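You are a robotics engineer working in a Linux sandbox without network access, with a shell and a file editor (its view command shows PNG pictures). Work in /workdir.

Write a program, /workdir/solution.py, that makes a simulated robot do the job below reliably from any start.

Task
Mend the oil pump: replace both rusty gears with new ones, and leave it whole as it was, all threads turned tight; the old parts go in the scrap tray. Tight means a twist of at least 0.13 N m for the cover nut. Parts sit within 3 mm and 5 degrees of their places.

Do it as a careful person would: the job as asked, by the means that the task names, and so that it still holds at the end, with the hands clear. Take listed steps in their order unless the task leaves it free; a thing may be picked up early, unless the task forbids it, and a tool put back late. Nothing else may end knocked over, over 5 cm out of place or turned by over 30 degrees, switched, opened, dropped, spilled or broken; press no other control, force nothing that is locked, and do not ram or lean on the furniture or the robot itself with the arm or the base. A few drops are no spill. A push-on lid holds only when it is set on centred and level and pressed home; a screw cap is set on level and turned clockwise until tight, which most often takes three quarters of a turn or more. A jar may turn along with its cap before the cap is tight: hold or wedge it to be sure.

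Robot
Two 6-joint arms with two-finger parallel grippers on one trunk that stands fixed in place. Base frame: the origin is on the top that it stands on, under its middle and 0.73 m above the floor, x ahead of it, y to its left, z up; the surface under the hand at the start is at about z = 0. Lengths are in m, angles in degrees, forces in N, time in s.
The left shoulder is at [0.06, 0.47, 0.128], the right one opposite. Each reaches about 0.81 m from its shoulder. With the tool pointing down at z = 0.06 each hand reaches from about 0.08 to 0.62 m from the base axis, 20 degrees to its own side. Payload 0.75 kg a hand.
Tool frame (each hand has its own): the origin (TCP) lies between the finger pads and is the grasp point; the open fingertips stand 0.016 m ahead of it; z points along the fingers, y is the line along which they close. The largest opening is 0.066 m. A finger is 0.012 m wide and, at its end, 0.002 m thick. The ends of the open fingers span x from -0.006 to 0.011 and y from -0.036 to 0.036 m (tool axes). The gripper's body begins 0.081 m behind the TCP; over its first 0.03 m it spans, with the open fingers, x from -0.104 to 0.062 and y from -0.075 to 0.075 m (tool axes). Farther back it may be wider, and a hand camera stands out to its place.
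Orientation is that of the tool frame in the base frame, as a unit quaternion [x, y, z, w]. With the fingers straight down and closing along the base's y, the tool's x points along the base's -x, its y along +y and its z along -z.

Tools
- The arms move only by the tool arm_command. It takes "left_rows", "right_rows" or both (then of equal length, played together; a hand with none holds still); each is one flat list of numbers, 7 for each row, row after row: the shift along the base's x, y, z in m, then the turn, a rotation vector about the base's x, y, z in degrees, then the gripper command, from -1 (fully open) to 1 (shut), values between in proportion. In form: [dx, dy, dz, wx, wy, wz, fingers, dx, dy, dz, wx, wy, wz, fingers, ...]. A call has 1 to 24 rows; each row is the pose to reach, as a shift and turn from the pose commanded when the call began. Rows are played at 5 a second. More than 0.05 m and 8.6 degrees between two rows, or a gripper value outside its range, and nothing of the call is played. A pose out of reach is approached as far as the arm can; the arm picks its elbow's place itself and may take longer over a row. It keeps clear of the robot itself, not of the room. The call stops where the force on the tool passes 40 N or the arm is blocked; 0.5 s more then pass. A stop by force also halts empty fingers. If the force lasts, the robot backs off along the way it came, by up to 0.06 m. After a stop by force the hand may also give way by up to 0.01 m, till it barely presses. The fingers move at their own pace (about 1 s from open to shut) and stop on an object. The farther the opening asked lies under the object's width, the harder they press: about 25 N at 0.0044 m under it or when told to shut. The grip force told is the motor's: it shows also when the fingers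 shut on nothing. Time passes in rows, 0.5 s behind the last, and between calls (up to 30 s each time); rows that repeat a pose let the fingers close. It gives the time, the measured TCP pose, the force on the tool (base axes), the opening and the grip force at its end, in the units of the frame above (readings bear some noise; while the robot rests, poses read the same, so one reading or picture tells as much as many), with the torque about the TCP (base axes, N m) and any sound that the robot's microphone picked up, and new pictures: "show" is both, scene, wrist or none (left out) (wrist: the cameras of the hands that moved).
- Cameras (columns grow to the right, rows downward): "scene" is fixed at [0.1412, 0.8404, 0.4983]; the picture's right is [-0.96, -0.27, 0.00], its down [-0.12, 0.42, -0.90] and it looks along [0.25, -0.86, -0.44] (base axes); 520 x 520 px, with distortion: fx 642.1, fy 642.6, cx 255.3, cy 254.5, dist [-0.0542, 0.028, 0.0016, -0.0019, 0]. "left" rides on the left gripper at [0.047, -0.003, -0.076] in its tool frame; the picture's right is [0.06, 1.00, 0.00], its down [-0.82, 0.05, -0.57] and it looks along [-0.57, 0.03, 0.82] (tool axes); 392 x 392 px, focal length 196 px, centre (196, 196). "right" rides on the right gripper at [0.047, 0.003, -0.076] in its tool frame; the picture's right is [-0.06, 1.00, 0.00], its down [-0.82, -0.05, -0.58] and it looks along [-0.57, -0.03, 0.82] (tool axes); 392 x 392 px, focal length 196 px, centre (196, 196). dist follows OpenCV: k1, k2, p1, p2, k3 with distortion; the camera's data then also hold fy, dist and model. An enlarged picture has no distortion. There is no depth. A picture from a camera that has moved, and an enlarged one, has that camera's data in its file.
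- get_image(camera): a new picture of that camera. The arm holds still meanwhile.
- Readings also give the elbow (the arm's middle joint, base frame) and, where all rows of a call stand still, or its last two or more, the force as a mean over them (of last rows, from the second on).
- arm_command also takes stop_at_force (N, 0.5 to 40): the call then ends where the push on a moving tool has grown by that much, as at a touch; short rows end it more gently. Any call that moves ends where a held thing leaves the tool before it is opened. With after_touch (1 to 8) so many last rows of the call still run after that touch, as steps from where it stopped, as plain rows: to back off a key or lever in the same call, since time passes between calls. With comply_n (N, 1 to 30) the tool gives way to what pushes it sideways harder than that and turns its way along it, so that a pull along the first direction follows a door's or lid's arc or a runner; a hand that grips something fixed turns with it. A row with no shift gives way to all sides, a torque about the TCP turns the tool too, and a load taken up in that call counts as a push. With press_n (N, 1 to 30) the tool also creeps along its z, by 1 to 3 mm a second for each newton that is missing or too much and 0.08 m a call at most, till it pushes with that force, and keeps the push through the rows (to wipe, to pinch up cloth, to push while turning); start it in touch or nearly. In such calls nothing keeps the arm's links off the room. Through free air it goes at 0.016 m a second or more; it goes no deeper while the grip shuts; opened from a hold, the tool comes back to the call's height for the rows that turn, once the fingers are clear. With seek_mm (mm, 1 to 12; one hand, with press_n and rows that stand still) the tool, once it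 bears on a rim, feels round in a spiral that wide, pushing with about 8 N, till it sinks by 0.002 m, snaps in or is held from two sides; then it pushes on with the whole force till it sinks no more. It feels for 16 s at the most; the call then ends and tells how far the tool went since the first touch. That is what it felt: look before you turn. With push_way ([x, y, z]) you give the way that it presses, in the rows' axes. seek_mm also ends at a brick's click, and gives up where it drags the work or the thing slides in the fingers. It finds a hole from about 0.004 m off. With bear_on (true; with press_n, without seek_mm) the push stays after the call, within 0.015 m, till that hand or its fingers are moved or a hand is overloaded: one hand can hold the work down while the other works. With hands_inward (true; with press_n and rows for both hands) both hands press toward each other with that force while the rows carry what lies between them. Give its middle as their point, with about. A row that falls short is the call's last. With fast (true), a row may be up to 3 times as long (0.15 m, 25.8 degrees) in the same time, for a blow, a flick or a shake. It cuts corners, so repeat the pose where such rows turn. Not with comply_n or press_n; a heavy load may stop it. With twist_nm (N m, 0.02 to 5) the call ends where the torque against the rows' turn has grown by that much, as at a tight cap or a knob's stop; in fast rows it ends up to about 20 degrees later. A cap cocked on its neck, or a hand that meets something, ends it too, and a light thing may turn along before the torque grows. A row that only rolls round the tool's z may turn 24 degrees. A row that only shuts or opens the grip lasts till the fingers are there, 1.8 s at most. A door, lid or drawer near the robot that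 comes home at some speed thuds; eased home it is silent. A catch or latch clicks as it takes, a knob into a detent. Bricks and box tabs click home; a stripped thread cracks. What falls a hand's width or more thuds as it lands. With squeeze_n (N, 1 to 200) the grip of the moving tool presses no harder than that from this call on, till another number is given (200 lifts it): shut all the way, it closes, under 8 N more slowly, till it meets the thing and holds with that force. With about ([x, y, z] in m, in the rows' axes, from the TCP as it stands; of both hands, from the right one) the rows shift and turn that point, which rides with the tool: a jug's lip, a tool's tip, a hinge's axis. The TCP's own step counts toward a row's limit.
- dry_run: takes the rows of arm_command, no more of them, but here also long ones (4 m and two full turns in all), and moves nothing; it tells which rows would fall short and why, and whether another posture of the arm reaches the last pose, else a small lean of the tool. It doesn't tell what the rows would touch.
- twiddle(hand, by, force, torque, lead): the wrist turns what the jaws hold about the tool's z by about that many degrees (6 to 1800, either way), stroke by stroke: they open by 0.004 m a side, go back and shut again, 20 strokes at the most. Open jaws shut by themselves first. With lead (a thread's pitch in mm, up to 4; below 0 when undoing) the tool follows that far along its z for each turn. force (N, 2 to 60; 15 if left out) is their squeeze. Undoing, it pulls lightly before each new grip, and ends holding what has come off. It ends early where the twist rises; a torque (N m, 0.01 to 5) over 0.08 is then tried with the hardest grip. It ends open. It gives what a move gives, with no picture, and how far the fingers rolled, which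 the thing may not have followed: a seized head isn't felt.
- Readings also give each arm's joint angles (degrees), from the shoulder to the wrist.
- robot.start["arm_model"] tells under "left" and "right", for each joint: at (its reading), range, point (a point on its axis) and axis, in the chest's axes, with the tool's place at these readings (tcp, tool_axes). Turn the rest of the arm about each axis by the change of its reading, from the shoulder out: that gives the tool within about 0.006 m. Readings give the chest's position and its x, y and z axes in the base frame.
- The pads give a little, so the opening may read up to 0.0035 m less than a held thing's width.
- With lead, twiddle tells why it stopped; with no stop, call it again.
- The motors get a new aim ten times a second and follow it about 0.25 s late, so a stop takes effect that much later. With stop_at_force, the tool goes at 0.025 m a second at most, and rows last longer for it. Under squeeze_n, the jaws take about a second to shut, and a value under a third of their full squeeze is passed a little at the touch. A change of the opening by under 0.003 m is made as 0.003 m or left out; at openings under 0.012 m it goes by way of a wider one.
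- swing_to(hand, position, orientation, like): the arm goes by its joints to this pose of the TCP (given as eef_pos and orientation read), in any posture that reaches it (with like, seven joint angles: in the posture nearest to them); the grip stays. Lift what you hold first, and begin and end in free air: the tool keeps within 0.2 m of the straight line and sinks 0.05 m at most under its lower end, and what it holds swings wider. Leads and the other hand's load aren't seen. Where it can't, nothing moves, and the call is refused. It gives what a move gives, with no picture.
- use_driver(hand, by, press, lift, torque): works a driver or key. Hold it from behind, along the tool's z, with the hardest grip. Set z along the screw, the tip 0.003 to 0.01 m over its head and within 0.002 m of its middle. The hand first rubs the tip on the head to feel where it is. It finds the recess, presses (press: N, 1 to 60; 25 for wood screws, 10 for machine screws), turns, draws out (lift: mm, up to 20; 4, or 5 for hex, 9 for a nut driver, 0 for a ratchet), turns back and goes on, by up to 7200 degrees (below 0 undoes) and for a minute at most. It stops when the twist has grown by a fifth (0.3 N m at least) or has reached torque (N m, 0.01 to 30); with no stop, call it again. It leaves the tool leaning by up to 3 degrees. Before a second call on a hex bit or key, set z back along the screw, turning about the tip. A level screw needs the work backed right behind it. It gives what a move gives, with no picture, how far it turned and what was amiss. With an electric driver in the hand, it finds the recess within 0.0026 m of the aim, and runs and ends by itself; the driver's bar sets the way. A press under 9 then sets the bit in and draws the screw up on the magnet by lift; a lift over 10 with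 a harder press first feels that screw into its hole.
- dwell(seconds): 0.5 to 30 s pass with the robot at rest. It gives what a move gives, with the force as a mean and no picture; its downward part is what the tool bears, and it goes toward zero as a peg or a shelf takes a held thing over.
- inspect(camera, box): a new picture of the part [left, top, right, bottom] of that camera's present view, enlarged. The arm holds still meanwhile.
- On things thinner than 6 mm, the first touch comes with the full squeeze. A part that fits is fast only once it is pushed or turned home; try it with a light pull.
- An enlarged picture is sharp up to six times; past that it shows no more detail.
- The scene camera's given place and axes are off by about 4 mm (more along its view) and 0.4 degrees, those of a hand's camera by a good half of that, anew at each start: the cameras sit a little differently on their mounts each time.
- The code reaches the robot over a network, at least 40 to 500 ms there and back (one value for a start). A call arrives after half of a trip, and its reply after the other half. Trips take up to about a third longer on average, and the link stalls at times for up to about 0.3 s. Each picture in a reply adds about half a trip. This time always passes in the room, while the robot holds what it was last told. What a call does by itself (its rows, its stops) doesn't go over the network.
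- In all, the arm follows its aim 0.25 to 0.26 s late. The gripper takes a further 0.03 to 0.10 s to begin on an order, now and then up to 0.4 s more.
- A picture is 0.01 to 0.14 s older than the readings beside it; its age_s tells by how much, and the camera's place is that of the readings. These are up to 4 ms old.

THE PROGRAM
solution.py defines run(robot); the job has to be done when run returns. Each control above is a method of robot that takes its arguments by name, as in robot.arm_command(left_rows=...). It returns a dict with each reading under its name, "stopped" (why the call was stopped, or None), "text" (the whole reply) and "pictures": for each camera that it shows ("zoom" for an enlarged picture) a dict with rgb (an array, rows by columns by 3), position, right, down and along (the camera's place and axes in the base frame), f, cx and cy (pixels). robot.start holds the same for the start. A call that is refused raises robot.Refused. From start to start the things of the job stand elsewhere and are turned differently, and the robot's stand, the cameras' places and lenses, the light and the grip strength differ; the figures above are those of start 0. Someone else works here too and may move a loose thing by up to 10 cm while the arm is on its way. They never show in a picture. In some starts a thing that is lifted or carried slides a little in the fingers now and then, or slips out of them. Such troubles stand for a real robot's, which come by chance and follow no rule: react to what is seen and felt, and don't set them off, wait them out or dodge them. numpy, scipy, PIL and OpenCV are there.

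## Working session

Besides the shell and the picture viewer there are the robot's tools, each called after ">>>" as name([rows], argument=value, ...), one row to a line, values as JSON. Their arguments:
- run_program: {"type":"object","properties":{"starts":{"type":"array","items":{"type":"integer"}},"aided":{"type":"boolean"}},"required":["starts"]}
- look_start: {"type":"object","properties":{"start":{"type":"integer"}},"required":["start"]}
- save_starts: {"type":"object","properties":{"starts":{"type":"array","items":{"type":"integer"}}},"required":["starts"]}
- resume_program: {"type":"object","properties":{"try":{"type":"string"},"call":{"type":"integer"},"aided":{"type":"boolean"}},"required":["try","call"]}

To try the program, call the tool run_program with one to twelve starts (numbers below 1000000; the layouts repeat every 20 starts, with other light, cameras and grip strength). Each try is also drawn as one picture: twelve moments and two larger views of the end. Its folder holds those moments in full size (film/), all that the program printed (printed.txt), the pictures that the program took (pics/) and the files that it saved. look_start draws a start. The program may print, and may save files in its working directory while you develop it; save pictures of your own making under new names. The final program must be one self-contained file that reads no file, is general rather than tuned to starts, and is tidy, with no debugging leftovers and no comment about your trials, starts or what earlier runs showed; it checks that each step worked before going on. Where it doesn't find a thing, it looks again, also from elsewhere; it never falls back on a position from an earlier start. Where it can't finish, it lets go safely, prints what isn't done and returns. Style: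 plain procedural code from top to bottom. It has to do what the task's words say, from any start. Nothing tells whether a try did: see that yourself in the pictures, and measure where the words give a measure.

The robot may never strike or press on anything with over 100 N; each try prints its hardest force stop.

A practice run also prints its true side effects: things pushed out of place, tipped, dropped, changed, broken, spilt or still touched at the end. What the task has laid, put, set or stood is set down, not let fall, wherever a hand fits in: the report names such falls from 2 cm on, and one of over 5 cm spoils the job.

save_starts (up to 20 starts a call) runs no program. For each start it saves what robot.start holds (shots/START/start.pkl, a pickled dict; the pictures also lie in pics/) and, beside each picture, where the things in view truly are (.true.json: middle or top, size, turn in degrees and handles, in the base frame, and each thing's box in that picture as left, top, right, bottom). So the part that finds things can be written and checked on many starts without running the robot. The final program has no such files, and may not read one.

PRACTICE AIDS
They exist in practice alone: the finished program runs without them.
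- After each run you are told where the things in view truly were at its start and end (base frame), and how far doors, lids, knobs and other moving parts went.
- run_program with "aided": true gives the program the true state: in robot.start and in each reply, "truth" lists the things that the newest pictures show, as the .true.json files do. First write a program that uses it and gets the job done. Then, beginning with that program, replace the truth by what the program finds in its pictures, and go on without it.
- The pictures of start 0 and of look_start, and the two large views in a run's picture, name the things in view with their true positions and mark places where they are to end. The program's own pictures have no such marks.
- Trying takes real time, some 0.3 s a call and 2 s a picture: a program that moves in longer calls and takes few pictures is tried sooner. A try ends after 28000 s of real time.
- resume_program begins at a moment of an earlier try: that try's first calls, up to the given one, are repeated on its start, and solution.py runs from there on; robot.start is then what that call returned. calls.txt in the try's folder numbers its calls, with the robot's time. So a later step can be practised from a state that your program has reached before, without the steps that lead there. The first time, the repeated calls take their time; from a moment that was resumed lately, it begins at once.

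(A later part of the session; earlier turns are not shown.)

```bash
cd /workdir; cat src/10_base.py src/20_shapes.py src/30_models.py
```

```text
"""Mend the oil pump: take it apart, scrap the rusty gears, fit new ones and close it tight.

All work is done in the pump's own frame: origin on the table under its middle, x along
it, z up. The hand cameras fit edge models of the parts, and each fit of the pump also
corrects what the arm believes about its own pose. Lengths are in m, angles in degrees.
"""
from types import SimpleNamespace

import cv2
import numpy as np
from numpy.linalg import inv, norm
from scipy.spatial import ConvexHull
from scipy.spatial.transform import Rotation

RAD = np.pi / 180

# Measures of the parts.
BODY_TOP = 0.052
COVER_HEIGHT = 0.014
COVER_TOP = BODY_TOP + COVER_HEIGHT
STUD_X = 0.049
STUD_TOP = 0.0808
BORE_X = 0.0153
GEAR_SEAT = 0.012
GEAR_FACE = 0.040
GEAR_HEIGHT = 0.054
NUT_HEIGHT = 0.0119
NUT_FREE = 0.075
PITCH = 0.0015
TIGHT = 0.13
TRAY_FLOOR = 0.004
TRAY_HEIGHT = 0.035

# Measures of the robot.
OPEN = 0.066
TIP = 0.0163
WRIST_ROOM = 150
FRICTION = np.array([0.135, 0.66, 0.38, 0.18, 0.17, 0.19])
TURNING_JOINTS = [0, 1, 3, 4, 5, 6]


class Stuck(Exception):
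    """The job cannot be carried on."""


class Lost(Exception):
    """A part is not where it should be, or has left the hand."""


# ---------------------------------------------------------------- poses

def frame(shift=(0, 0, 0), turn=(0, 0, 0)):
    """Pose matrix from a shift and a rotation vector."""
    pose = np.eye(4)
    pose[:3, :3] = cv2.Rodrigues(np.asarray(turn, float) * RAD)[0]
    pose[:3, 3] = shift
    return pose


def flat(x, y, z=0.0, yaw=0.0):
    return frame((x, y, z), (0, 0, yaw))


def from_axes(origin, axes):
    pose = frame(origin)
    pose[:3, :3] = Rotation.from_matrix(np.transpose(axes)).as_matrix()
    return pose


def apply(pose, points):
    return np.asarray(points, float) @ pose[:3, :3].T + pose[:3, 3]


def turn_of(pose):
    return Rotation.from_matrix(pose[:3, :3]).as_rotvec(degrees=True)


def twist_of(pose):
    return np.r_[pose[:3, 3], turn_of(pose)]


def gap(goal, pose):
    """Shift and turn, in the outer frame's axes, that take pose to goal."""
    return np.r_[goal[:3, 3] - pose[:3, 3], turn_of(goal[:3, :3] @ pose[:3, :3].T)]


def nudged(pose, shift, turn=(0, 0, 0)):
    """The pose shifted, and turned about its own origin, in the outer frame's axes."""
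    moved = frame(turn=turn) @ pose
    moved[:3, 3] = pose[:3, 3] + shift
    return moved


def raised(pose, height):
    return nudged(pose, (0, 0, height))


def yaw_of(pose):
    return np.arctan2(pose[1, 0] - pose[0, 1], pose[0, 0] + pose[1, 1]) / RAD


def tilt_of(pose):
    return np.arccos(np.clip(pose[2, 2], -1, 1)) / RAD


def slant_of(tool):
    """How far the fingers point away from straight down."""
    return 180 - tilt_of(tool)


def wrapped(angle, period=360):
    return (angle + period / 2) % period - period / 2


def hand_down(point, heading, lean=0.0):
    """Tool pose with its camera looking toward heading, the fingers leaning that way."""
    return flat(*point, heading) @ frame(turn=(0, 180 - lean, 0))


def heading_of(tool):
    return np.arctan2(-tool[0, 1], tool[1, 1]) / RAD


def about(place):
    """Matrix that turns a twist about the outer frame's origin into one about place's own axes."""
    back = inv(place)
    change = np.kron(np.eye(2), back[:3, :3])
    change[:3, 3:] = np.cross(back[:3, 3], back[:3, :3].T).T * RAD
    return change


def apart(pose, other):
    """Distance of two poses as seen from above."""
    return norm(pose[:2, 3] - other[:2, 3])


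def spread(shift, turn):
    """Covariance of a pose from its standard deviations."""
    return np.diag(np.r_[np.broadcast_to(shift, 3), np.broadcast_to(turn, 3)] ** 2)


# ---------------------------------------------------------------- shapes
# An edge sample is a row: point (3), tangent (3), kind. A solid is a stack of half spaces.

PLAIN, BLUE = 0, 1


def line(start, end, count, kind=PLAIN):
    start, end = np.array(start, float), np.array(end, float)
    steps = (np.arange(count)[:, None] + 0.5) / count
    tangent = (end - start) / norm(end - start)
    return np.c_[start + (end - start) * steps, np.tile([*tangent, kind], (count, 1))]


def circle(x, y, z, radius, count, kind=PLAIN):
    angle = (np.arange(count) + 0.5) * 2 * np.pi / count
    cos, sin, ones = np.cos(angle), np.sin(angle), np.ones(count)
    return np.c_[x + radius * cos, y + radius * sin, z * ones, -sin, cos, 0 * ones, kind * ones]


def outline(corners, z, pitch, kind=PLAIN):
    return np.vstack([line([*a, z], [*b, z], max(1, round(norm(b - a) / pitch)), kind)
                      for a, b in zip(corners, np.roll(corners, -1, 0))])


def ngon(x, y, radius, count=12, first=0.0):
    angle = (first + np.arange(count) * 360 / count) * RAD
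    return np.c_[x + radius * np.cos(angle), y + radius * np.sin(angle)]


def rectangle(half_x, half_y):
    return np.array([[1, 1], [-1, 1], [-1, -1], [1, -1]]) * [half_x, half_y]


def rounded(half_x, half_y, radius, facets):
    angle = (90 * np.arange(4)[:, None] + np.linspace(0, 90, facets + 1)) * RAD
    arcs = radius * np.stack([np.cos(angle), np.sin(angle)], -1)
    return (rectangle(half_x - radius, half_y - radius)[:, None] + arcs).reshape(-1, 2)


def prism(corners, low, high):
    sides = np.roll(corners, -1, 0) - corners
    normals = np.c_[sides[:, 1], -sides[:, 0]] / norm(sides, axis=1)[:, None]
    walls = np.c_[normals, np.zeros(len(normals)), -(normals * corners).sum(1)]
    return np.vstack([walls, [0, 0, 1, -high], [0, 0, -1, low]])


def hull(points):
    return np.unique(ConvexHull(points).equations.round(6), axis=0)


def placed(solids, pose):
    back = inv(pose)
    return [solid @ back for solid in solids]


def moved_edges(edges, pose):
    return np.c_[apply(pose, edges[:, :3]), edges[:, 3:6] @ pose[:3, :3].T, edges[:, 6]]


def faces(edges, eye):
    """Which samples of an anticlockwise outline lie on walls that face the eye."""
    return (np.c_[edges[:, 4], -edges[:, 3]] * (eye[:2] - edges[:, :2])).sum(1) > 0


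def flanks(x, y, low, high, radius, eye, count):
    """The two lines that bound an upright cylinder as seen from the eye."""
    toward = eye[:2] - (x, y)
    side = np.arccos(min(1, radius / norm(toward)))
    angles = np.arctan2(toward[1], toward[0]) + np.array([side, -side])
    feet = np.c_[x + radius * np.cos(angles), y + radius * np.sin(angles)]
    return np.vstack([line([*foot, low], [*foot, high], count) for foot in feet])


def hidden(points, eye, solids):
    """Which points have a solid between them and the eye."""
    result = np.zeros(len(points), bool)
    for solid in solids:
        near = points @ solid[:, :3].T + solid[:, 3] + 0.0004
        far = solid[:, :3] @ eye + solid[:, 3] + 0.0004
        crossing = near / (near - far + 1e-12)
        enter = np.where((near > 0) & (far <= 0), crossing, 0).max(1)
        leave = np.where((near <= 0) & (far > 0), crossing, 1).min(1)
        result |= (leave > enter) & ~((near > 0) & (far > 0)).any(1)
    return result


def room(points, solids):
    """How far, at least, each point is from the nearest solid."""
    return np.min([(points @ solid[:, :3].T + solid[:, 3]).max(-1) for solid in solids], axis=0)



# ---------------------------------------------------------------- models of the things
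# A model gives the edge samples that can be seen from an eye point, in the thing's own frame.

BODY = rounded(0.0631, 0.0272, 0.020, 5)
PLATE = rectangle(0.0923, 0.0482)
BOLTS = rectangle(0.0823, 0.0382)
HEXAGON = ngon(0, 0, 0.00987, 6, 30)
TRAY_RIM = rounded(0.085, 0.060, 0.012, 3)
TOOTH = np.array([[11.08, -1.34], [13.9, -1.38], [17.12, -0.8], [17.12, 0.8], [13.9, 1.38], [11.08, 1.34]]) / 1000
TEETH = [flat(0, 0, 0, 36 * k) for k in range(10)]
OTHER_END = frame((0, 0, GEAR_HEIGHT), (180, 0, 0))
GEAR_RIM = np.vstack([TOOTH @ tooth[:2, :2].T for tooth in TEETH])
FINGER_LINES = np.array([[[7.31, 0.01, 16.43], [-1.63, -0.09, 16.2]],
                         [[-1.93, -0.11, 15.91], [-24.03, 6.07, -44.46]],
                         [[7.57, 2.36, 16.2], [15.9, 20.21, -25.0]],
                         [[1.32, 1.89, -1.8], [-10.47, 5.07, -34.51]]]) / 1000
FINGER_CORNERS = np.array([[8.5, -1, 17], [-3, -1, 17], [8.5, 3, 17], [-3, 3, 17],
                           [-31, 6, -60], [-31, 45, -60], [24, 45, -60], [24, 6, -60]]) / 1000

STUD_SOLIDS = [prism(ngon(x, 0, 0.005), 0, STUD_TOP) for x in (STUD_X, -STUD_X)]
PUMP_SOLIDS = [prism(BODY, 0, BODY_TOP - 0.001), *STUD_SOLIDS,
               *[prism(ngon(*bolt, 0.005), 0, 0.012) for bolt in BOLTS],
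               prism(rectangle(0.011, 0.014) + (0, 0.042), 0.018, 0.042),
               prism(rectangle(0.009, 0.009) + (-0.025, -0.036), 0.018, 0.040)]
COVER_SOLIDS = [prism(BODY, 0, COVER_HEIGHT)]
NUT_SOLIDS = [prism(HEXAGON, 0, 0.010), prism(ngon(0, 0, 0.0078), 0, NUT_HEIGHT)]
GEAR_SOLIDS = [prism(ngon(0, 0, 0.006), 0.001, 0.053), prism(ngon(0, 0, 0.0112, 20), 0.0145, 0.039),
               *[prism(rectangle(0.0168, 0.0014), 0.015, 0.039) @ tooth for tooth in TEETH[:5]]]
TRAY_SOLIDS = [prism(rectangle(*half) + side * np.array(middle), 0, TRAY_HEIGHT) for side in (1, -1)
               for half, middle in (((0.085, 0.002), (0, 0.058)), ((0.002, 0.060), (0.083, 0)))]
ROBOT_SOLIDS = [prism(ngon(0, 0, 0.045), 0, 1), prism(ngon(0, 0, 0.06), 0, 0.03),
                *[prism(ngon(0.06, y, 0.07), 0, 0.2) for y in (0.47, -0.47)]]
FINGER_RIBS = np.vstack([line(FINGER_CORNERS[tip], FINGER_CORNERS[root], 20)[:, :3]
                         for tip, root in ((0, 7), (1, 4), (2, 6), (3, 5))])
HAND_BODY = np.vstack([*[outline(rectangle(0.083, 0.075) - (0.021, 0), z, 0.02) for z in (-0.081, -0.111)],
                       outline(rectangle(0.025, 0.025) + (0.052, 0), -0.058, 0.015),
                       circle(0, 0, -0.2, 0.05, 12)])[:, :3]


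def hand_points(width):
    finger = np.minimum(FINGER_RIBS + (0, width / 2, 0), 0.075)
    return np.vstack([finger, finger * [1, -1, 1], HAND_BODY])


def finger_edges(width):
    edges = np.vstack([line(a + 0.12 * (b - a), b - 0.08 * (b - a), count)
                       for (a, b), count in zip(FINGER_LINES, (6, 30, 24, 12))])
    edges[:, 1] += width / 2
    return np.vstack([edges, edges * [1, -1, 1, 1, -1, 1, 1]])


def finger_solids(width):
    return [hull((FINGER_CORNERS + [0, width / 2, 0]) * [1, side, 1]) for side in (1, -1)]


def unhidden(edges, eye, solids):
    return edges[~hidden(edges[:, :3], eye, solids)]


PLATE_FOOT, PLATE_RIM = (outline(PLATE, z, 0.0045, BLUE) for z in (0.0004, 0.0052))
BODY_FOOT = outline(BODY, 0.0056, 0.004, BLUE)
PUMP_MARKS = np.vstack([outline(BODY, BODY_TOP, 0.0035),
                        *[circle(*bolt, 0.0075, 0.00725, 16, BLUE) for bolt in BOLTS],
                        *[circle(x, 0, STUD_TOP, 0.0038, 16) for x in (STUD_X, -STUD_X)]])
BORE_RIMS = np.vstack([rim[rim[:, 0] * x > 0.002 * BORE_X] for x in (BORE_X, -BORE_X)
                       for rim in [circle(x, 0, 0.0514, 0.01815, 48)]])
COVER_FOOT = outline(BODY, 0, 0.004)
COVER_MARKS = np.vstack([outline(rounded(0.0633, 0.02735, 0.0203, 5), COVER_HEIGHT, 0.003),
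                         *[circle(side * x, 0, z, radius, 18) for side in (1, -1) for x, z, radius in (
                             (BORE_X, COVER_HEIGHT, 0.00775), (BORE_X, 0.0127, 0.00625),
                             (STUD_X, COVER_HEIGHT, 0.00685), (STUD_X, 0.0127, 0.00535))]])
NUT_MARKS = np.vstack([circle(0, 0, NUT_HEIGHT, 0.007925, 28), circle(0, 0, NUT_HEIGHT, 0.0057, 20),
                       circle(0, 0, 0.0012, 0.01086, 32), outline(HEXAGON, 0.0109, 0.0025),
                       *[line([*corner, 0.004], [*corner, 0.0095], 3) for corner in HEXAGON]])
GEAR_END = np.vstack([outline(GEAR_RIM, GEAR_FACE, 0.002), circle(0, 0, GEAR_HEIGHT, 0.00463, 18),
                      circle(0, 0, 0.0526, 0.00604, 18), circle(0, 0, GEAR_FACE, 0.00604, 18)])
GEAR_TIPS = np.vstack([moved_edges(line([0.0181, y, 0.016], [0.0181, y, 0.037], 5), tooth)
                       for tooth in TEETH for y in (0.00075, -0.00075)])


def pump_edges(eye):
    return unhidden(np.vstack([PLATE_FOOT[faces(PLATE_FOOT, eye)], PLATE_RIM[~faces(PLATE_RIM, eye)],
                               BODY_FOOT[faces(BODY_FOOT, eye)], PUMP_MARKS]), eye, PUMP_SOLIDS)


def open_pump_edges(eye):
    return np.vstack([pump_edges(eye), unhidden(BORE_RIMS, eye, STUD_SOLIDS)])


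def closed_pump_edges(eye):
    lid = flat(0, 0, BODY_TOP)
    top = moved_edges(COVER_MARKS[np.abs(np.abs(COVER_MARKS[:, 0]) - STUD_X) ** 2
                                  + COVER_MARKS[:, 1] ** 2 > 0.008 ** 2], lid)
    return np.vstack([unhidden(pump_edges(eye), eye, placed(COVER_SOLIDS, lid)),
                      unhidden(top, eye, STUD_SOLIDS)])


def cover_edges(eye):
    return np.vstack([COVER_MARKS, COVER_FOOT[faces(COVER_FOOT, eye)]])


def nut_edges(eye):
    return unhidden(NUT_MARKS, eye, NUT_SOLIDS)


def gear_edges(eye):
    end = np.vstack([GEAR_END, flanks(0, 0, 0.041, 0.052, 0.00604, eye, 6)])
    ends = [end] * int(eye[2] > -norm(eye[:2]))
    if eye[2] < norm(eye[:2]):
        ends += [moved_edges(GEAR_END, OTHER_END), flanks(0, 0, 0.002, 0.013, 0.00604, eye, 6)]
    return unhidden(np.vstack([GEAR_TIPS, *ends]), eye, GEAR_SOLIDS)


def tray_edges(eye):
    return outline(TRAY_RIM, TRAY_HEIGHT, 0.005)


def resting(kind, tilt, bearings, phases):
    """Poses in which a thing, tilted so far about its middle, touches the ground round the origin."""
    poses = [flat(0, 0, 0, bearing) @ frame(turn=(0, tilt, 0)) @ flat(0, 0, -kind.height / 2, phase)
             for bearing in bearings for phase in phases]
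    return [raised(pose, -apply(pose, kind.corners)[:, 2].min()) for pose in poses]


def upright(kind):
    return resting(kind, 0, [0], range(0, kind.period, kind.yaw_step))


def rims(*levels):
    return np.vstack([np.c_[rim, np.full(len(rim), z)] for rim, z in levels])


# How each kind of thing is found and held. Its shape repeats after period, and for each of its
# ends; a fit counts from sure on. The hand's point pad comes to lie on its axis at grip_height.
# It finds its guides on the pump from play off. Its weight lowers the hand by sag.
NUT = SimpleNamespace(
    name="nut", edges=nut_edges, solids=NUT_SOLIDS, height=NUT_HEIGHT,
    corners=rims((ngon(0, 0, 0.0108), 0), (HEXAGON, 0.011)), period=60, ends=[np.eye(4)],
    yaw_step=15, step=0.001, blur=1.0, seen_from=0.11, sure=0.36,
    pad=(0.0022, 0, 0.012), grip_height=0.008, headings=range(30, 390, 60), leans=(0,),
    opening=0.034, width=0.0161, play=0.0013, sag=0.0)
GEAR = SimpleNamespace(
    name="gear", edges=gear_edges, solids=GEAR_SOLIDS, height=GEAR_HEIGHT,
    corners=rims(*[(ngon(0, 0, radius, 10), z) for radius, z in ((0.005, 0), (0.018, 0.014), (0.018, GEAR_FACE),
                                                                 (0.005, GEAR_HEIGHT))]),
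    period=36, ends=[np.eye(4), OTHER_END], yaw_step=9, step=0.0012, blur=0.9, seen_from=0.17, sure=0.26,
    pad=(0.002, 0, 0.0125), grip_height=0.0468, headings=range(0, 360, 18),
    leans=(0, 15, -15, 30, -25, 45, -45, 55, -50), opening=0.024, width=0.0112, play=0.0013, sag=0.002)
COVER = SimpleNamespace(
    name="cover", edges=cover_edges, solids=COVER_SOLIDS, height=COVER_HEIGHT,
    corners=rims(*[(outline(BODY, 0, 0.02)[:, :2], z) for z in (0, COVER_HEIGHT)]), period=180, ends=[np.eye(4)],
    yaw_step=6, step=0.003, blur=1.3, seen_from=0.2, sure=0.36,
    pad=(0.0027, 0, 0.0125), grip_height=0.007, headings=(0, 180), leans=(0, 15, -15),
    opening=OPEN, width=0.0539, play=0.0024, sag=0.005)
TRAY = SimpleNamespace(
    name="scrap tray", edges=tray_edges, solids=TRAY_SOLIDS, height=TRAY_HEIGHT,
    corners=rims((TRAY_RIM, 0), (TRAY_RIM, TRAY_HEIGHT)), period=180,
    yaw_step=6, step=0.004, blur=1.5, seen_from=0.24, sure=0.45)
```

```bash
cd /workdir; cat src/40_fit.py src/50_arm.py
```

```text
# ---------------------------------------------------------------- fitting models to pictures

def view_of(picture):
    image = cv2.GaussianBlur(picture["rgb"].astype(np.float32), (0, 0), 0.6)
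    return SimpleNamespace(
        image=image, clear=np.pad(np.ones((len(image) - 4,) * 2, np.uint8), 2), tensors={},
        told=from_axes(picture["position"], [picture["right"], picture["down"], picture["along"]]),
        focal=float(picture["f"]), centre=np.float32([picture["cx"], picture["cy"]]) - 0.5)


def project(view, points):
    return points[..., :2] / np.maximum(points[..., 2:], 1e-3) * view.focal + view.centre


def sample(image, pixels):
    pixels = pixels.astype(np.float32)
    return cv2.remap(image, pixels[..., 0], pixels[..., 1], cv2.INTER_LINEAR,
                     borderMode=cv2.BORDER_REPLICATE)


def in_picture(view, pixels):
    return ((pixels > 2) & (pixels < len(view.image) - 3)).all(-1)


def blueness(image):
    return (image[..., 2] - image[..., 0]) / (image[..., 2] + image[..., 0] + 20)


def edge_pixels(view, edges, pose):
    """Pixels and unit normals of edge samples; pose is that of their frame in the camera's."""
    points = apply(pose, edges[:, :3])
    pixels = project(view, points)
    along = project(view, points + 1e-4 * edges[:, 3:6] @ pose[:3, :3].T) - pixels
    along /= norm(along, axis=1)[:, None] + 1e-12
    return pixels, np.c_[along[:, 1], -along[:, 0]]


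def edges_nearby(view, edges, pose, reach):
    """For each sample its normal, and the place and weight of picture edges along it."""
    pixels, normals = edge_pixels(view, edges, pose)
    steps = np.arange(-reach - 1, reach + 1.01, 0.5)
    grid = pixels[:, None] + steps[None, :, None] * normals[:, None]
    sideways = (normals[:, ::-1] * [-1, 1])[:, None]
    profile = sum(sample(view.image, grid + k * sideways) for k in (-1.5, -0.5, 0.5, 1.5)) / 4
    change = profile[:, 2:] - profile[:, :-2]
    light = change.mean(2)
    colour = norm(change - light[..., None], axis=2)
    plain = np.hypot(light, 1.5 * colour) / (profile[:, 1:-1].mean(2) + 25)
    blue = blueness(profile)
    strength = np.where(edges[:, 6:] == BLUE, 2 * np.abs(blue[:, 2:] - blue[:, :-2]), plain)
    before, here, after = strength[:, :-2], strength[:, 1:-1], strength[:, 2:]
    peaks = np.where((here > before) & (here >= after) & (here > 0.02), here, 0)
    places = steps[2:-2] + 0.25 * (before - after) / np.minimum(before - 2 * here + after, -1e-9)
    best = np.argsort(-peaks, axis=1)[:, :5]
    places = np.take_along_axis(np.where(peaks > 0, places, 0), best, 1)
    peaks = np.take_along_axis(peaks, best, 1)
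    weights = peaks ** 2 / (peaks ** 2 + 0.06 ** 2) * np.sqrt(peaks / (peaks[:, :1] + 1e-9))
    return normals, (normals * pixels).sum(1)[:, None] + places, weights


def visible(view, model, pose, solids):
    """The model's edge samples that the picture can show; solids are in the camera's frame."""
    edges = model(inv(pose)[:3, 3])
    points = apply(pose, edges[:, :3])
    shown = in_picture(view, project(view, points)) & (points[:, 2] > 0.02)
    return edges[shown & ~hidden(points, np.zeros(3), solids)]


def agreement(view, edges, pose):
    """By how much the picture has more edges on the samples than just beside them, from 0 to 1."""
    normals, places, weights = edges_nearby(view, edges, pose, 6)
    misses = places - (normals * project(view, apply(pose, edges[:, :3]))).sum(1)[:, None]
    totals = [(weights * np.exp(-0.5 * (misses - aside) ** 2)).sum(1) for aside in (0, 2.6, -2.6)]
    on, *beside = [(total / (total + 0.15)).mean() for total in totals]
    return (on - np.mean(beside)) / (1 - np.mean(beside))


def fit_model(view, model, expected, doubt, solids=(), start=None, widths=(3, 2, 1.4, 1, 0.7)):
    """Pose of a model in the camera's frame, from its edges and an expected pose.

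    Gives the pose, its covariance about the model's own axes and how well the picture agrees.
    """
    pose = expected if start is None else start
    trust = inv(doubt)
    for width in widths:
        edges = visible(view, model, pose, solids)
        if len(edges) < 35:
            return expected, doubt, 0.0
        normals, places, weights = edges_nearby(view, edges, pose, int(3 * width + 1))
        for _ in range(3):
            points = apply(pose, edges[:, :3])
            misses = places - (normals * project(view, points)).sum(1)[:, None]
            votes = weights * np.exp(-0.5 * (misses / width) ** 2)
            total = votes.sum(1)
            miss = (votes * misses).sum(1) / (total + 1e-12)
            found = total / (total + 0.15)
            slope = np.c_[normals, -(normals * points[:, :2]).sum(1) / points[:, 2]]
            slope = slope * view.focal / points[:, 2:] @ pose[:3, :3]
            slope = np.c_[slope, np.cross(edges[:, :3], slope) * RAD]
            weighted = slope.T * found / max(1.0, 0.5 * width ** 2)
            covariance = inv(weighted @ slope + trust)
            step = covariance @ (weighted @ miss - trust @ twist_of(inv(expected) @ pose))
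            pose = pose @ frame(step[:3], step[3:])
    return pose, covariance, agreement(view, edges, pose)


def edge_tensor(view, blur):
    """Squared gradients (xx, xy, yy) of light and colour, fit for scoring edge directions."""
    if blur not in view.tensors:
        image = np.log(cv2.GaussianBlur(view.image, (0, 0), blur) + 25)
        light = image.mean(2, keepdims=True)
        image = np.dstack([light, 1.5 * (image - light)])
        dx, dy = (cv2.Sobel(image, cv2.CV_32F, *order) * blur / 8 for order in ((1, 0), (0, 1)))
        tensor = np.dstack([(dx * dx).sum(2), (dx * dy).sum(2), (dy * dy).sum(2)])
        tensor /= tensor[..., :1] + tensor[..., 2:] + 0.025 ** 2
        view.tensors[blur] = tensor * view.clear[..., None]
    return view.tensors[blur]


def best_match(view, model, poses, shifts, solids=(), blur=1.3, most=150):
    """The pose, among poses each moved by shifts (camera axes), that lies best on the edges."""
    tensor = edge_tensor(view, blur)
    best, best_score = poses[0], 0.0
    for pose in poses:
        edges = model(inv(pose)[:3, 3])
        edges = edges[~hidden(apply(pose, edges[:, :3]), np.zeros(3), solids)]
        if len(edges) < 12:
            continue
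        edges = edges[np.linspace(0, len(edges) - 1, min(most, len(edges))).astype(int)]
        x, y = edge_pixels(view, edges, pose)[1].T
        across = np.c_[x * x - y * y, 4 * x * y, y * y - x * x].astype(np.float32)
        points = apply(pose, edges[:, :3]).astype(np.float32)[None] + shifts.astype(np.float32)[:, None]
        scores = sample(tensor, project(view, points)).reshape(len(shifts), -1) @ across.ravel() / len(edges)
        if scores.max() > best_score:
            best, best_score = nudged(pose, shifts[scores.argmax()]), scores.max()
    return best, best_score


def lattice(spans, step):
    """Points of a grid about the origin that reaches spans along x, y and z."""
    axes = [np.arange(-int(span / step + 1e-6), int(span / step + 1e-6) + 1) * step for span in spans]
    return np.stack(np.meshgrid(*axes), -1).reshape(-1, 3)


# ---------------------------------------------------------------- the arms
# What an arm believes is a vector of errors: its base (6), its joints' zeros (6), the
# bending of its shoulder (1), and what is left over at the place where it now is (6).

SHOULDER = np.eye(6)[1]
STRIDE = 0.005
LEFT_OVER = spread(0.001, 0.2)
FIRST_DOUBT = np.diag(np.r_[0.012, 0.012, 0.003, 0.5, 0.5, 3.0,
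                            1.0, 1.0, 1.5, 2.5, 2.5, 2.5, 1.0, np.sqrt(np.diag(LEFT_OVER))] ** 2)


def make_arm(robot, name):
    model = robot.start["arm_model"][name]
    chest = np.array(robot.start["chest position"])
    axes = np.array(model["axis"])[TURNING_JOINTS]
    arm = SimpleNamespace(
        robot=robot, name=name, base=np.eye(4),
        zero=np.array(model["at"])[TURNING_JOINTS], limits=np.array(model["range"])[TURNING_JOINTS],
        pivots=np.array(model["point"])[TURNING_JOINTS] + chest,
        axes=axes / norm(axes, axis=1)[:, None],
        home=from_axes(model["tcp"] + chest, model["tool_axes"]),
        errors=np.zeros(19), doubt=FIRST_DOUBT.copy(), droop=np.zeros(6),
        width=robot.start[name + "_grip_width"], grip=-1.0, load=None, hold=None)
    arm.joints = arm.zero.copy()
    arm.told_mount = inv(arm.home) @ view_of(robot.start["pictures"][name]).told
    arm.mount = arm.told_mount
    arm.command = aim(arm, arm.joints)
    return arm


def chain(arm, joints):
    """Tool pose, and a point and the direction of each joint's axis, in the base frame."""
    pose, pivots, axes = np.eye(4), [], []
    for pivot, axis, angle in zip(arm.pivots, arm.axes, joints - arm.zero):
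        pivots.append(pose[:3, :3] @ pivot + pose[:3, 3])
        axes.append(pose[:3, :3] @ axis)
        link = frame(turn=axis * angle)
        link[:3, 3] = pivot - link[:3, :3] @ pivot
        pose = pose @ link
    return pose @ arm.home, np.array(pivots), np.array(axes)


def joints_at(arm, goal, guess):
    """Joint angles near guess that give a pose in the base frame, or None."""
    joints = np.array(guess, float)
    for _ in range(25):
        pose, pivots, axes = chain(arm, joints)
        slopes = np.vstack([np.cross(axes, pose[:3, 3] - pivots).T * RAD, axes.T])
        step = np.linalg.lstsq(slopes, gap(goal, pose), rcond=1e-8)[0]
        joints += step * min(1, 25 / (np.abs(step).max() + 1e-12))
        if np.abs(step).max() < 0.01:
            return joints
    return None


def overhang(arm, joints):
    """How far elbow and wrist stand out from the shoulder, as weighed by gravity."""
    pivots = chain(arm, joints)[1]
    out = np.cross(pivots[2:5] - pivots[1], (0, 0, -1)) @ chain(arm, joints)[2][1]
    return 0.3 * out[0] + out[2]


def bent(arm, joints):
    """What the links' angles differ from the motors' angles by."""
    return arm.errors[6:12] + SHOULDER * (2 + arm.errors[12]) * (overhang(arm, joints) - 0.45)


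def footing(arm):
    return frame(arm.errors[:3], arm.errors[3:6]) @ arm.base


def tool_pose(arm, joints=None):
    """Where the tool truly is, in the pump's frame."""
    joints = arm.joints if joints is None else joints
    pose = footing(arm) @ chain(arm, joints + bent(arm, joints))[0]
    return nudged(pose, arm.errors[13:16], arm.errors[16:])


def readings_for(arm, goal, guess=None):
    """The joint readings at which the tool truly has a pose, or None."""
    goal = inv(footing(arm)) @ nudged(goal, -arm.errors[13:16], -arm.errors[16:])
    if guess is None:
        out = goal[:2, 3] - arm.pivots[0, :2]
        bearing = np.arctan2(out[1], out[0]) / RAD
        heading = np.arctan2(goal[1, 1], goal[0, 1]) / RAD - 90
        way = arm.axes[0, 2]
        guess = [way * bearing, 10, 90, 0, 80, way * wrapped(bearing - heading)]
    links = joints_at(arm, goal, guess)
    return None if links is None else links - bent(arm, links)


def take_reading(arm, pose, guess):
    """Follow the arm to a pose that its motors tell, forgetting what held only at the old place."""
    joints = joints_at(arm, pose, guess)
    joints = np.array(guess) if joints is None else joints
    change = gap(pose, chain(arm, arm.joints)[0])
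    keep = np.exp(-norm(change[:3]) / 0.15 - norm(change[3:]) / 200)
    arm.errors[13:] *= keep
    arm.doubt[13:] *= keep
    arm.doubt[:, 13:] *= keep
    arm.doubt[13:, 13:] += LEFT_OVER * (1 - keep ** 2 + 0.02)
    arm.joints = joints


def act(arm, control, **arguments):
    """Call a control of the robot and take in the arm's readings."""
    reply = getattr(arm.robot, control)(**arguments)
    pose = frame(reply[arm.name + "_eef_pos"])
    pose[:3, :3] = Rotation.from_quat(reply[arm.name + "_orientation"]).as_matrix()
    take_reading(arm, pose, np.array(reply[arm.name + "_joint angles"])[TURNING_JOINTS])
    arm.width = reply[arm.name + "_grip_width"]
    return reply


def error_slopes(arm):
    """How the hand moves, as a twist about the pump's origin, with each of the arm's errors."""
    _, pivots, axes = chain(arm, arm.joints + bent(arm, arm.joints))
    pivots, axes = apply(footing(arm), pivots), axes @ footing(arm)[:3, :3].T
    by_joint = np.vstack([np.cross(pivots, axes).T * RAD, axes.T])
    by_place = np.eye(6)
    by_place[:3, 3:] = np.cross(tool_pose(arm)[:3, 3], np.eye(3)).T * RAD
    return np.c_[np.eye(6), by_joint, by_joint[:, 1] * (overhang(arm, arm.joints) - 0.45), by_place]


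def aim(arm, joints, way=0):
    """The command that holds the joints against gravity, and against friction if they go that way."""
    sag = np.array([0, -2.5 * overhang(arm, joints), -0.35, 0, 0, 0]) + arm.droop
    return raised(chain(arm, joints + sag + way * FRICTION)[0], arm.load.kind.sag if arm.load else 0)


def play(arm, poses, **options):
    """Send commanded poses (base frame) as rows and keep track of the last one."""
    for first in range(0, len(poses), 24):
        part = poses[first:first + 24]
        rows = [float(v) for pose in part for v in (*gap(pose, arm.command), arm.grip)]
        reply = act(arm, "arm_command", **{arm.name + "_rows": rows}, **options)
        if reply["stopped"] or "out of reach" in reply["text"]:
            arm.command = chain(arm, arm.joints)[0]
            break
        arm.command = part[-1]
    if arm.load:
        arm.load.pose = tool_pose(arm) @ arm.hold
        if reply["stopped"]:
            act(arm, "dwell", seconds=1.0)
        if arm.width < arm.load.kind.width - 0.004:
            raise Lost(f"the {arm.load.kind.name} slipped out of the fingers")
    return reply


def follow(arm, path, least=1.0, **options):
    """Lead the joints along a path and let them rest; learn from those that went at least so far."""
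    anchor, way, run, poses = arm.joints.copy(), np.zeros(6), np.zeros(6), []
    for joints in path:
        step = np.where(np.abs(joints - anchor) > 0.04, joints - anchor, 0)
        run = np.where(step * way < 0, 0, run) + np.abs(step)
        way = np.where(step == 0, way, np.sign(step))
        anchor += step
        poses.append(aim(arm, joints, way))
    reply = play(arm, poses + [poses[-1], aim(arm, path[-1])], **options)
    if not reply["stopped"]:
        arm.droop += 0.3 * np.clip(path[-1] - arm.joints, -0.8, 0.8) * (run > least)
    return reply


def straight_path(arm, here, goal, speed):
    """Joint readings that take the tool along a straight line, starting and ending gently."""
    start, end = readings_for(arm, here), readings_for(arm, goal)
    if start is None or end is None:
        raise Stuck(f"the {arm.name} arm cannot reach a place where it is needed")
    turn = max(norm(gap(goal, here)[3:]), abs(end[5] - start[5] - end[0] + start[0]))
    count = int(np.ceil(max(norm(goal[:3, 3] - here[:3, 3]) / (0.2 * speed), turn / 6.5) * 1.2)) + 1
    pace = np.minimum(np.minimum(np.arange(count) + 1, count - np.arange(count) - 0.5), 2.5)
    path = []
    for share in np.cumsum(pace) / pace.sum():
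        between = start + share * (end - start)
        pose = tool_pose(arm, between)
        pose[:3, 3] = here[:3, 3] + share * (goal[:3, 3] - here[:3, 3])
        joints = readings_for(arm, pose, between)
        path.append(between if joints is None else joints)
    return path


def move(arm, goal, speed=0.15, **options):
    return follow(arm, straight_path(arm, tool_pose(arm), goal, speed), **options)


def settle(arm, goal, spot, within, height):
    """Bring a spot of the tool to where goal has it, by the joints that move most finely."""
    def miss_of(goal, pose):
        return np.r_[apply(goal, spot) - apply(pose, spot), gap(goal, pose)[3:]]

    for _ in range(8):
        here = tool_pose(arm)
        miss = miss_of(goal, here)
        if norm(miss[:2]) > 0.003 or abs(miss[2]) > 0.005 or norm(miss[3:5]) > 1.5:
            move(arm, goal, speed=0.05, least=0.2)
            continue
        wrong = np.array([norm(miss[:2]) > within] * 2 + [abs(miss[2]) > height, abs(miss[5]) > 1])
        if not wrong.any():
            return True
        wrong[:2] = True
        joints, axes = np.array([0, 4, 1, 5])[wrong], np.array([0, 1, 2, 5])[wrong]
        slopes = np.array([miss_of(tool_pose(arm, arm.joints + 0.1 * np.eye(6)[joint]), here)[axes] * 10
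                           for joint in joints]).T
        target = arm.joints.copy()
        target[joints] += np.clip(np.linalg.solve(slopes, miss[axes]), -1.5, 1.5)
        follow(arm, [target], least=0.04)
    return False


def lower(arm, goal, push=0.011):
    """Go down to goal, or till the hand lags by push; gives how far above goal it comes to rest.

    Wherever it may meet something the shoulder moves alone, so that the fingers do not swing aside.
    """
    def above(joints):
        return tool_pose(arm, joints)[2, 3] - goal[2, 3]

    height = wanted = before = above(arm.joints)
    while height > -0.006 and height - wanted < (push if height > 0.0015 else 0.003):
        wanted, joints = min(wanted, height) - STRIDE, arm.joints
        if before - height > 0.7 * STRIDE and height > STRIDE:
            joints = readings_for(arm, raised(tool_pose(arm), -STRIDE), joints)
        dip = (above(joints) - wanted) / (above(joints) - above(joints + SHOULDER))
        follow(arm, [joints + dip * SHOULDER], least=np.inf)
        before, height = height, above(arm.joints)
    return height


def wiggle(arm):
    """Stir the hand a little, to free a part that is caught in its guides."""
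    stirred = [nudged(arm.command, (*shift, 0), (0, 0, 2 * (-1) ** k)) for k, shift in enumerate(ngon(0, 0, 0.002, 6))]
    play(arm, [*np.repeat(stirred, 2, axis=0), arm.command])


def open_to(arm, width):
    """Ask for an opening; the next rows carry it out."""
    arm.grip = float(np.clip(1 - 2 * width / OPEN, -1, 1))


def set_fingers(arm, width, **options):
    open_to(arm, width)
    return play(arm, [arm.command], **options)


def rest(arm):
    """Stop pressing on whatever the hand touches."""
    return play(arm, [aim(arm, arm.joints)])


def wrist(arm):
    """How far the hand is rolled clockwise, as seen from above, from the middle of its range."""
    return arm.joints[5] * arm.axes[0, 2]


def roll(arm, start, angle, step=23.0, rise=0.0, **options):
    """Set the fingers at a commanded pose, then turn about their axis, anticlockwise as seen from above."""
    count = max(1, int(np.ceil(abs(angle) / step)))
    poses = [start @ frame(turn=(0, 0, -angle * k / count)) for k in range(count + 1)]
    return play(arm, poses + [raised(poses[-1], rise)] * bool(rise), **options)
```

```bash
cd /workdir; cat src/60_look.py src/70_plan.py
```

```text
# ---------------------------------------------------------------- looking

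WHOLE, UPPER_LEFT, UPPER_RIGHT = (0, 0, 392, 392), (0, 0, 220, 220), (172, 0, 392, 220)
AHEAD = (48, 0, 344, 296)
STANDING = spread([0.02, 0.02, 0.0005], [0.2, 0.2, 30])
LOOSE = spread([0.02, 0.02, 0.008], [4, 4, 30])
ON_STUD = spread([0.0005, 0.0005, 0.002], [0.5, 0.5, 30])
CELL = 0.004
CELLS = lattice([0.6, 0.6, 0], CELL).reshape(301, 301, 3)


def look(arm, box=AHEAD):
    """An enlarged picture of the hand camera, with the camera's believed pose."""
    view = view_of(arm.robot.inspect(camera=arm.name, box=[int(v) for v in box])["pictures"]["zoom"])
    take_reading(arm, view.told @ inv(arm.told_mount), arm.joints)
    view.pose = tool_pose(arm) @ arm.mount
    view.fingers = placed(finger_solids(arm.width), inv(arm.mount))
    for side in (1, -1):
        corners = apply(inv(arm.mount), (FINGER_CORNERS + [0, arm.width / 2, 0]) * [1, side, 1])
        cv2.fillConvexPoly(view.clear, cv2.convexHull(project(view, corners).astype(np.int32)), 0)
    return view


def look_at(arm, thing, margin):
    """A picture of a thing and of a margin round it."""
    points = apply(inv(tool_pose(arm) @ arm.mount) @ thing.pose, thing.kind.corners)
    pixels = project(arm.lens, points)
    size = int(np.clip(np.ptp(pixels, axis=0).max() + 2 * margin * arm.lens.focal / points[:, 2].mean(), 80, 392))
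    corner = np.clip((pixels.min(0) + pixels.max(0) - size) // 2, 0, 392 - size)
    return look(arm, (*corner, *(corner + size)))


def calibrate_mount(arm, view):
    """Find how the camera sits on the hand from where it sees the fingers."""
    edges = finger_edges(arm.width)
    expected = inv(arm.told_mount)
    start, _ = best_match(view, lambda eye: edges, [expected], lattice([0.008] * 3, 0.0008))
    pose, _, found = fit_model(view, lambda eye: edges, expected, spread(0.01, 0.02), start=start,
                               widths=(2, 1.4, 1, 0.7))
    if found > 0.55:
        arm.mount = inv(pose)
    return found > 0.55


def sight(arm, view, model, place, doubt, solids, start, widths, sure):
    """Fit a model that should stand at place, give or take doubt, and correct the arm's belief by it.

    Gives where the model stands, or None if the picture does not show it.
    """
    slopes = about(place) @ error_slopes(arm)
    before = slopes @ arm.doubt @ slopes.T + doubt
    seen, after, found = fit_model(view, model, inv(view.pose) @ place, before, solids, start, widths)
    if found < sure:
        return None
    gain = arm.doubt @ slopes.T @ inv(before)
    for _ in range(3):
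        miss = twist_of(inv(place) @ tool_pose(arm) @ arm.mount @ seen)
        arm.errors -= gain @ miss
        place = place @ frame(*(doubt @ inv(before) @ miss).reshape(2, 3))
    arm.doubt -= gain @ (before - after) @ gain.T
    view.pose = tool_pose(arm) @ arm.mount
    return place


def solids_of(shop, but=()):
    return [solid for thing in shop.things if not any(thing is other for other in but)
            for solid in placed(thing.kind.solids, thing.pose)]


def sight_pump(shop, arm, view):
    """Fit the pump in a picture; tells whether it was there."""
    on = norm(shop.cover.pose[:3, 3] - (0, 0, BODY_TOP)) < 0.003
    model = closed_pump_edges if on else open_pump_edges
    expected = inv(view.pose)
    solids = view.fingers + placed(solids_of(shop, [shop.cover] * int(on)), expected)
    slopes = error_slopes(arm)
    start = None
    if np.trace((slopes @ arm.doubt @ slopes.T)[:2, :2]) > 0.003 ** 2:
        poses = [expected @ flat(0, 0, z, yaw) for z in (-0.01, 0, 0.01) for yaw in (-5, -2.5, 0, 2.5, 5)]
        start, _ = best_match(view, model, poses, lattice([0.05, 0.05, 0], 0.0025) @ expected[:3, :3].T, solids, 2.0)
    widths = (4, 3, 2, 1.4, 1, 0.7)
    return sight(arm, view, model, np.eye(4), np.zeros((6, 6)), solids, start, widths, 0.38) is not None


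def recognise(shop, arm, thing, span, doubt=None):
    """Measure a thing that should be within span of its place; tells whether it is."""
    kind, view = thing.kind, look_at(arm, thing, span + 0.004)
    if doubt is None:
        doubt = STANDING if tilt_of(thing.pose) < 3 else LOOSE
    back = inv(view.pose)
    solids = view.fingers + placed(PUMP_SOLIDS + solids_of(shop, [thing]), back)
    steps = min(kind.period / 2, 2000 * span) // kind.yaw_step
    poses = [back @ raised(thing.pose @ flat(0, 0, 0, yaw), z) for z in (-span / 3, 0, span / 3)
             for yaw in np.arange(-steps, steps + 1) * kind.yaw_step]
    start, _ = best_match(view, kind.edges, poses, lattice([span, span, 0], span / 16) @ back[:3, :3].T, solids, 2.0)
    pose = sight(arm, view, kind.edges, thing.pose, doubt, solids, start, (3, 2, 1.4, 1), kind.sure)
    if pose is not None:
        thing.pose = pose
    return pose is not None


def looks_rusty(arm, gear):
    view = look_at(arm, gear, 0.004)
    pixels = project(view, apply(inv(view.pose) @ gear.pose, circle(0, 0, 0.034, 0.008, 40)[:, :3]))
    return np.median(blueness(sample(view.image, pixels[None]))) < -0.2


def measure_hold(arm):
    """Find how the load sits in the fingers; it may have slid or swung between them."""
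    load, kind = arm.load, arm.load.kind
    view, camera, pad = look_at(arm, load, 0.012), inv(arm.mount), frame(kind.pad)
    fits = [fit_model(view, kind.edges, camera @ arm.hold, spread(0.002, 1.5), view.fingers, None, (5, 4, 3, 2, 1.4, 1))]
    if fits[0][2] < kind.sure + 0.15:
        shifts = lattice([0.008, 0.001, 0.008], 0.0005) @ arm.mount[:3, :3]
        spins = [flat(0, 0, 0, yaw) for yaw in ((-12, 0, 12) if kind is GEAR else (0,))]
        swung = [camera @ pad @ frame(turn=(0, tilt, 0)) @ inv(pad) @ arm.hold for tilt in range(-60, 61, 5)]
        matches = [best_match(view, kind.edges, [pose @ spin for spin in spins], shifts, view.fingers, 2.0, 80)
                   for pose in swung]
        fits += [fit_model(view, kind.edges, start, spread(0.002, 4), view.fingers, None, (3, 2, 1.4, 1))
                 for start, _ in sorted(matches, key=lambda match: -match[1])[:5]]
    pose, _, found = max(fits, key=lambda fit: fit[2])
    if found > kind.sure:
        arm.hold = arm.mount @ pose
        load.pose = tool_pose(arm) @ arm.hold
    return found > kind.sure


def search(view, model, poses, centre, span, step, blur):
    """The best match on each tile of the table around centre, as (score, pose), best first."""
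    back, tile = inv(view.pose), 32 * step
    shifts = lattice([tile / 2, tile / 2, 0], step) @ back[:3, :3].T
    hits = []
    for middle in lattice([span + tile / 2, span + tile / 2, 0], tile) + (*centre, 0):
        pixel = project(view, apply(back, middle))
        if (np.abs(pixel / len(view.image) - 0.5) < 0.6).all():
            pose, score = best_match(view, model, [back @ flat(*middle) @ pose for pose in poses], shifts,
                                     blur=blur, most=100)
            hits.append((score, view.pose @ pose))
    return sorted(hits, key=lambda hit: -hit[0])


def levelled(pose):
    """The pose, put exactly on the table if it nearly stands there."""
    return flat(*pose[:2, 3], 0, yaw_of(pose)) if tilt_of(pose) < 8 and abs(pose[2, 3]) < 0.01 else pose


def detect(view, kind, poses, taken, centre=None, span=0.3):
    """Things of a kind that rest in one of the poses away from the taken places, as (quality, pose)."""
    centre = view.pose[:2, 3] if centre is None else centre
    hits = [(score, pose) for score, pose in search(view, kind.edges, poses, centre, span, kind.step, kind.blur)
            if all(apart(pose, other) > 0.015 for other in taken)]
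    results = []
    for score, pose in hits[:4]:
        pose, _, found = fit_model(view, kind.edges, inv(view.pose) @ pose, spread([0.003, 0.003, 0.006], [2, 2, 8]),
                                   view.fingers, widths=(1.4, 1, 0.7))
        found *= len(visible(view, kind.edges, pose, view.fingers)) / len(kind.edges(inv(pose)[:3, 3]))
        if found > 0.8 * kind.sure:
            results.append((found * score, levelled(view.pose @ pose)))
    return sorted(results, key=lambda result: -result[0])


def bare_table(view):
    """Which cells of the table a picture shows as part of its largest plain patch."""
    tensor = edge_tensor(view, 1.3)
    plain = (tensor[..., 0] + tensor[..., 2] < 0.25) * view.clear
    plain = cv2.morphologyEx(plain, cv2.MORPH_OPEN, np.ones((7, 7), np.uint8))
    _, patches, sizes, _ = cv2.connectedComponentsWithStats(plain, connectivity=4)
    largest = (patches == 1 + sizes[1:, cv2.CC_STAT_AREA].argmax()).astype(np.uint8)
    pixels = project(view, apply(inv(view.pose), CELLS))
    return (sample(largest, pixels) > 0) & in_picture(view, pixels)


def depth_into(cells):
    """For each cell, how far inside the marked cells it lies; below zero, how far outside."""
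    inside, outside = (cv2.distanceTransform(mask.astype(np.uint8), cv2.DIST_L2, 5) for mask in (cells, ~cells))
    return (inside - outside) * CELL


def on_map(values, points):
    return sample(values, (points[None, :, :2] - CELLS[0, 0, :2]) / CELL)[0]


# ---------------------------------------------------------------- choosing places and ways

CRUISE = 0.094


def cramp(shop, arm, pose, width, thing=None):
    """How closely the hand, at a pose, comes to things: 0 is roomy, infinite is touching."""
    own = hand_points(width)
    points = apply(pose, own)
    solids = PUMP_SOLIDS + placed(ROBOT_SOLIDS, footing(arm)) + solids_of(shop, [thing])
    share = np.minimum(room(points, solids), points[:, 2]) / np.minimum(0.001 + 0.12 * (TIP - own[:, 2]), 0.015)
    if share.min() < 0:
        return np.inf
    over_tall = (on_map(shop.tall, points) + 0.015)[points[:, 2] < 0.28].max(initial=0)
    return 10 * max(0, 1 - share.min()) ** 2 + (over_tall / 0.02) ** 2


def strain(arm, pose):
    """How awkward a pose is for an arm: 0 is easy, infinite is out of reach."""
    if norm(pose[:2, 3] - apply(footing(arm), arm.pivots[0])[:2]) > 0.72:
        return np.inf
    joints = readings_for(arm, pose)
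    if joints is None or joints[2] < 32 or (np.abs(joints - arm.limits.mean(1)) > np.ptp(arm.limits, axis=1) / 2 - 12).any():
        return np.inf
    return max(0, (70 - joints[2]) / 20) ** 2 + (joints[5] / 150) ** 2 + (joints[3] / 45) ** 2


def cruising(pose, thing=None, hold=None):
    """The pose raised until the hand, and a thing held so, clear the pump."""
    points = np.vstack([hand_points(0), *([apply(hold, thing.kind.corners)] if thing else [])])
    return raised(pose, max(0, CRUISE - apply(pose, points)[:, 2].min()))


def effort(shop, arm, place, thing, hold):
    """What it costs to bring the hand down on a place with a thing held so."""
    pose = place @ inv(hold)
    if slant_of(pose) > 57:
        return np.inf
    cost = strain(arm, cruising(pose, thing, hold))
    if cost == np.inf or strain(arm, pose) == np.inf:
        return np.inf
    return cost + cramp(shop, arm, pose, thing.kind.opening, thing)


def hold_of(kind, heading, lean):
    """The pose of a thing in the tool's frame, when it is gripped with that heading and lean."""
    height = kind.grip_height + 0.003 * abs(np.sin(lean * RAD))
    return frame(kind.pad) @ inv(hand_down((0, 0, height), heading, lean))


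def choose_place(shop, arm, thing, hold, places):
    """The easiest of some places for a thing held so, with its cost; earlier ones are preferred."""
    costs = [effort(shop, arm, place, thing, hold) + 0.02 * rank for rank, place in enumerate(places)]
    return (min(costs), places[int(np.argmin(costs))]) if places else (np.inf, None)


def choose_grip(shop, thing, places):
    """The arm and the hold with which a thing is best taken and brought to one of places(arm)."""
    kind, best = thing.kind, (np.inf,)
    for arm in sorted(shop.arms, key=lambda arm: arm is not shop.busy):
        goals = places(arm)
        for lean in kind.leans:
            least = abs(lean) / 15 + 0.5 * (arm is not shop.busy)
            options = [(pose, hold) for pose in (thing.pose @ end for end in kind.ends)
                       for hold in (hold_of(kind, heading, lean) for heading in kind.headings)
                       if least < best[0] and abs((pose @ inv(hold))[2, 1]) < 0.35]
            costs = [least + effort(shop, arm, pose, thing, hold) for pose, hold in options]
            for index in np.argsort(costs)[:2]:
                pose, hold = options[index]
                if costs[index] < best[0]:
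                    cost = costs[index] + choose_place(shop, arm, thing, hold, goals)[0]
                    best = min(best, (cost, arm, pose, hold), key=lambda option: option[0])
    if best[0] == np.inf:
        raise Stuck(f"no hand can get at the {kind.name}")
    _, arm, thing.pose, hold = best
    return arm, hold


def free_places(shop, arm, thing):
    """Roomy places on the bare table within an arm's reach, the nearest to the pump first."""
    solids, shoulder = solids_of(shop, [thing]), apply(footing(arm), arm.pivots[0])
    rim, places = thing.kind.corners * [1, 1, 0] + (0, 0, 0.005), []
    for point in lattice([0.3, 0.3, 0], 0.015):
        reach = norm(point[:2] - shoulder[:2])
        if not 0.2 < reach < 0.54 or apply(inv(footing(arm)), point)[0] < 0.06:
            continue
        for yaw in range(0, thing.kind.period, 90):
            points = apply(flat(*point, yaw), rim)
            space = min(-on_map(shop.clutter, points).max(), room(points, solids).min())
            if space > 0.012:
                cost = norm(point) + 6 * max(0, 0.035 - space) + 2 * max(0, reach - 0.48) + yaw / 3000
                places.append((cost, flat(*point, yaw)))
    best = sorted(places, key=lambda place: place[0])[:24:2]
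    return [place @ flat(0, 0, 0, yaw) for _, place in best for yaw in range(0, 360, max(60, thing.kind.period))]


def fly(shop, arm, goal, speed=0.18):
    """Take the hand up, across and down to a pose, by way of open space if it would come close to things."""
    here = tool_pose(arm)
    if apart(here, goal) > 0.015 or norm(gap(goal, here)[3:]) > 25:
        start, end = (cruising(pose, arm.load, arm.hold) for pose in (here, goal))
        way = [start, end]
        cramps = [cramp(shop, arm, tool_pose(arm, joints), arm.width, arm.load)
                  for joints in straight_path(arm, start, end, speed)]
        if max(cramps) > max(cramps[0], cramps[-1]) + 3:
            middle = apply(inv(footing(arm)), (start[:3, 3] + end[:3, 3]) / 2)
            hub = apply(footing(arm), (0.22, middle[1], max(start[2, 3], end[2, 3])))
            way[1:1] = [nudged(pose, hub - pose[:3, 3]) for pose in (start, end)]
    else:
        way = []
    for stop, following in zip(way, way[1:] + [goal]):
        if min(norm(gap(stop, other) * [1000, 1000, 250, 1, 1, 1]) for other in (tool_pose(arm), following)) > 2:
            move(arm, stop, speed)
    if move(arm, goal, speed)["stopped"]:
        move(arm, goal, speed / 2)
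    if norm(gap(goal, tool_pose(arm))[:3]) > 0.025:
        raise Stuck(f"the {arm.name} arm is held up")


def stand_by(shop, arm):
    side = np.sign(arm.pivots[0, 1])
    fly(shop, arm, footing(arm) @ hand_down((0.27, 0.44 * side, 0.28), -30 * side), 0.22)


def travel(shop, arm, goal):
    """Take a hand to a pose, with the other one out of the way."""
    if shop.busy is not arm:
        stand_by(shop, shop.busy)
        shop.busy = arm
    fly(shop, arm, goal)


def go_and_see(shop, point, distance, arms):
    """Point a hand's camera at a point from above; gives the arm, or None if none can."""
    options = []
    for arm in arms:
        for heading in range(0, 360, 30):
            for lean in (0, 20):
                pose = hand_down(point, heading, lean) @ frame((0, 0, -distance))
                cost = strain(arm, pose) + lean / 15 + (arm is not shop.busy)
                if cost < np.inf:
                    cost += cramp(shop, arm, pose, OPEN) + abs(wrapped(heading - heading_of(tool_pose(arm)))) / 180
                    options.append((cost, arm, pose))
    cost, arm, pose = min(options, key=lambda option: option[0], default=(np.inf, None, None))
    if cost == np.inf:
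        return None
    if not arm.load:
        open_to(arm, OPEN)
    travel(shop, arm, pose)
    return arm
```

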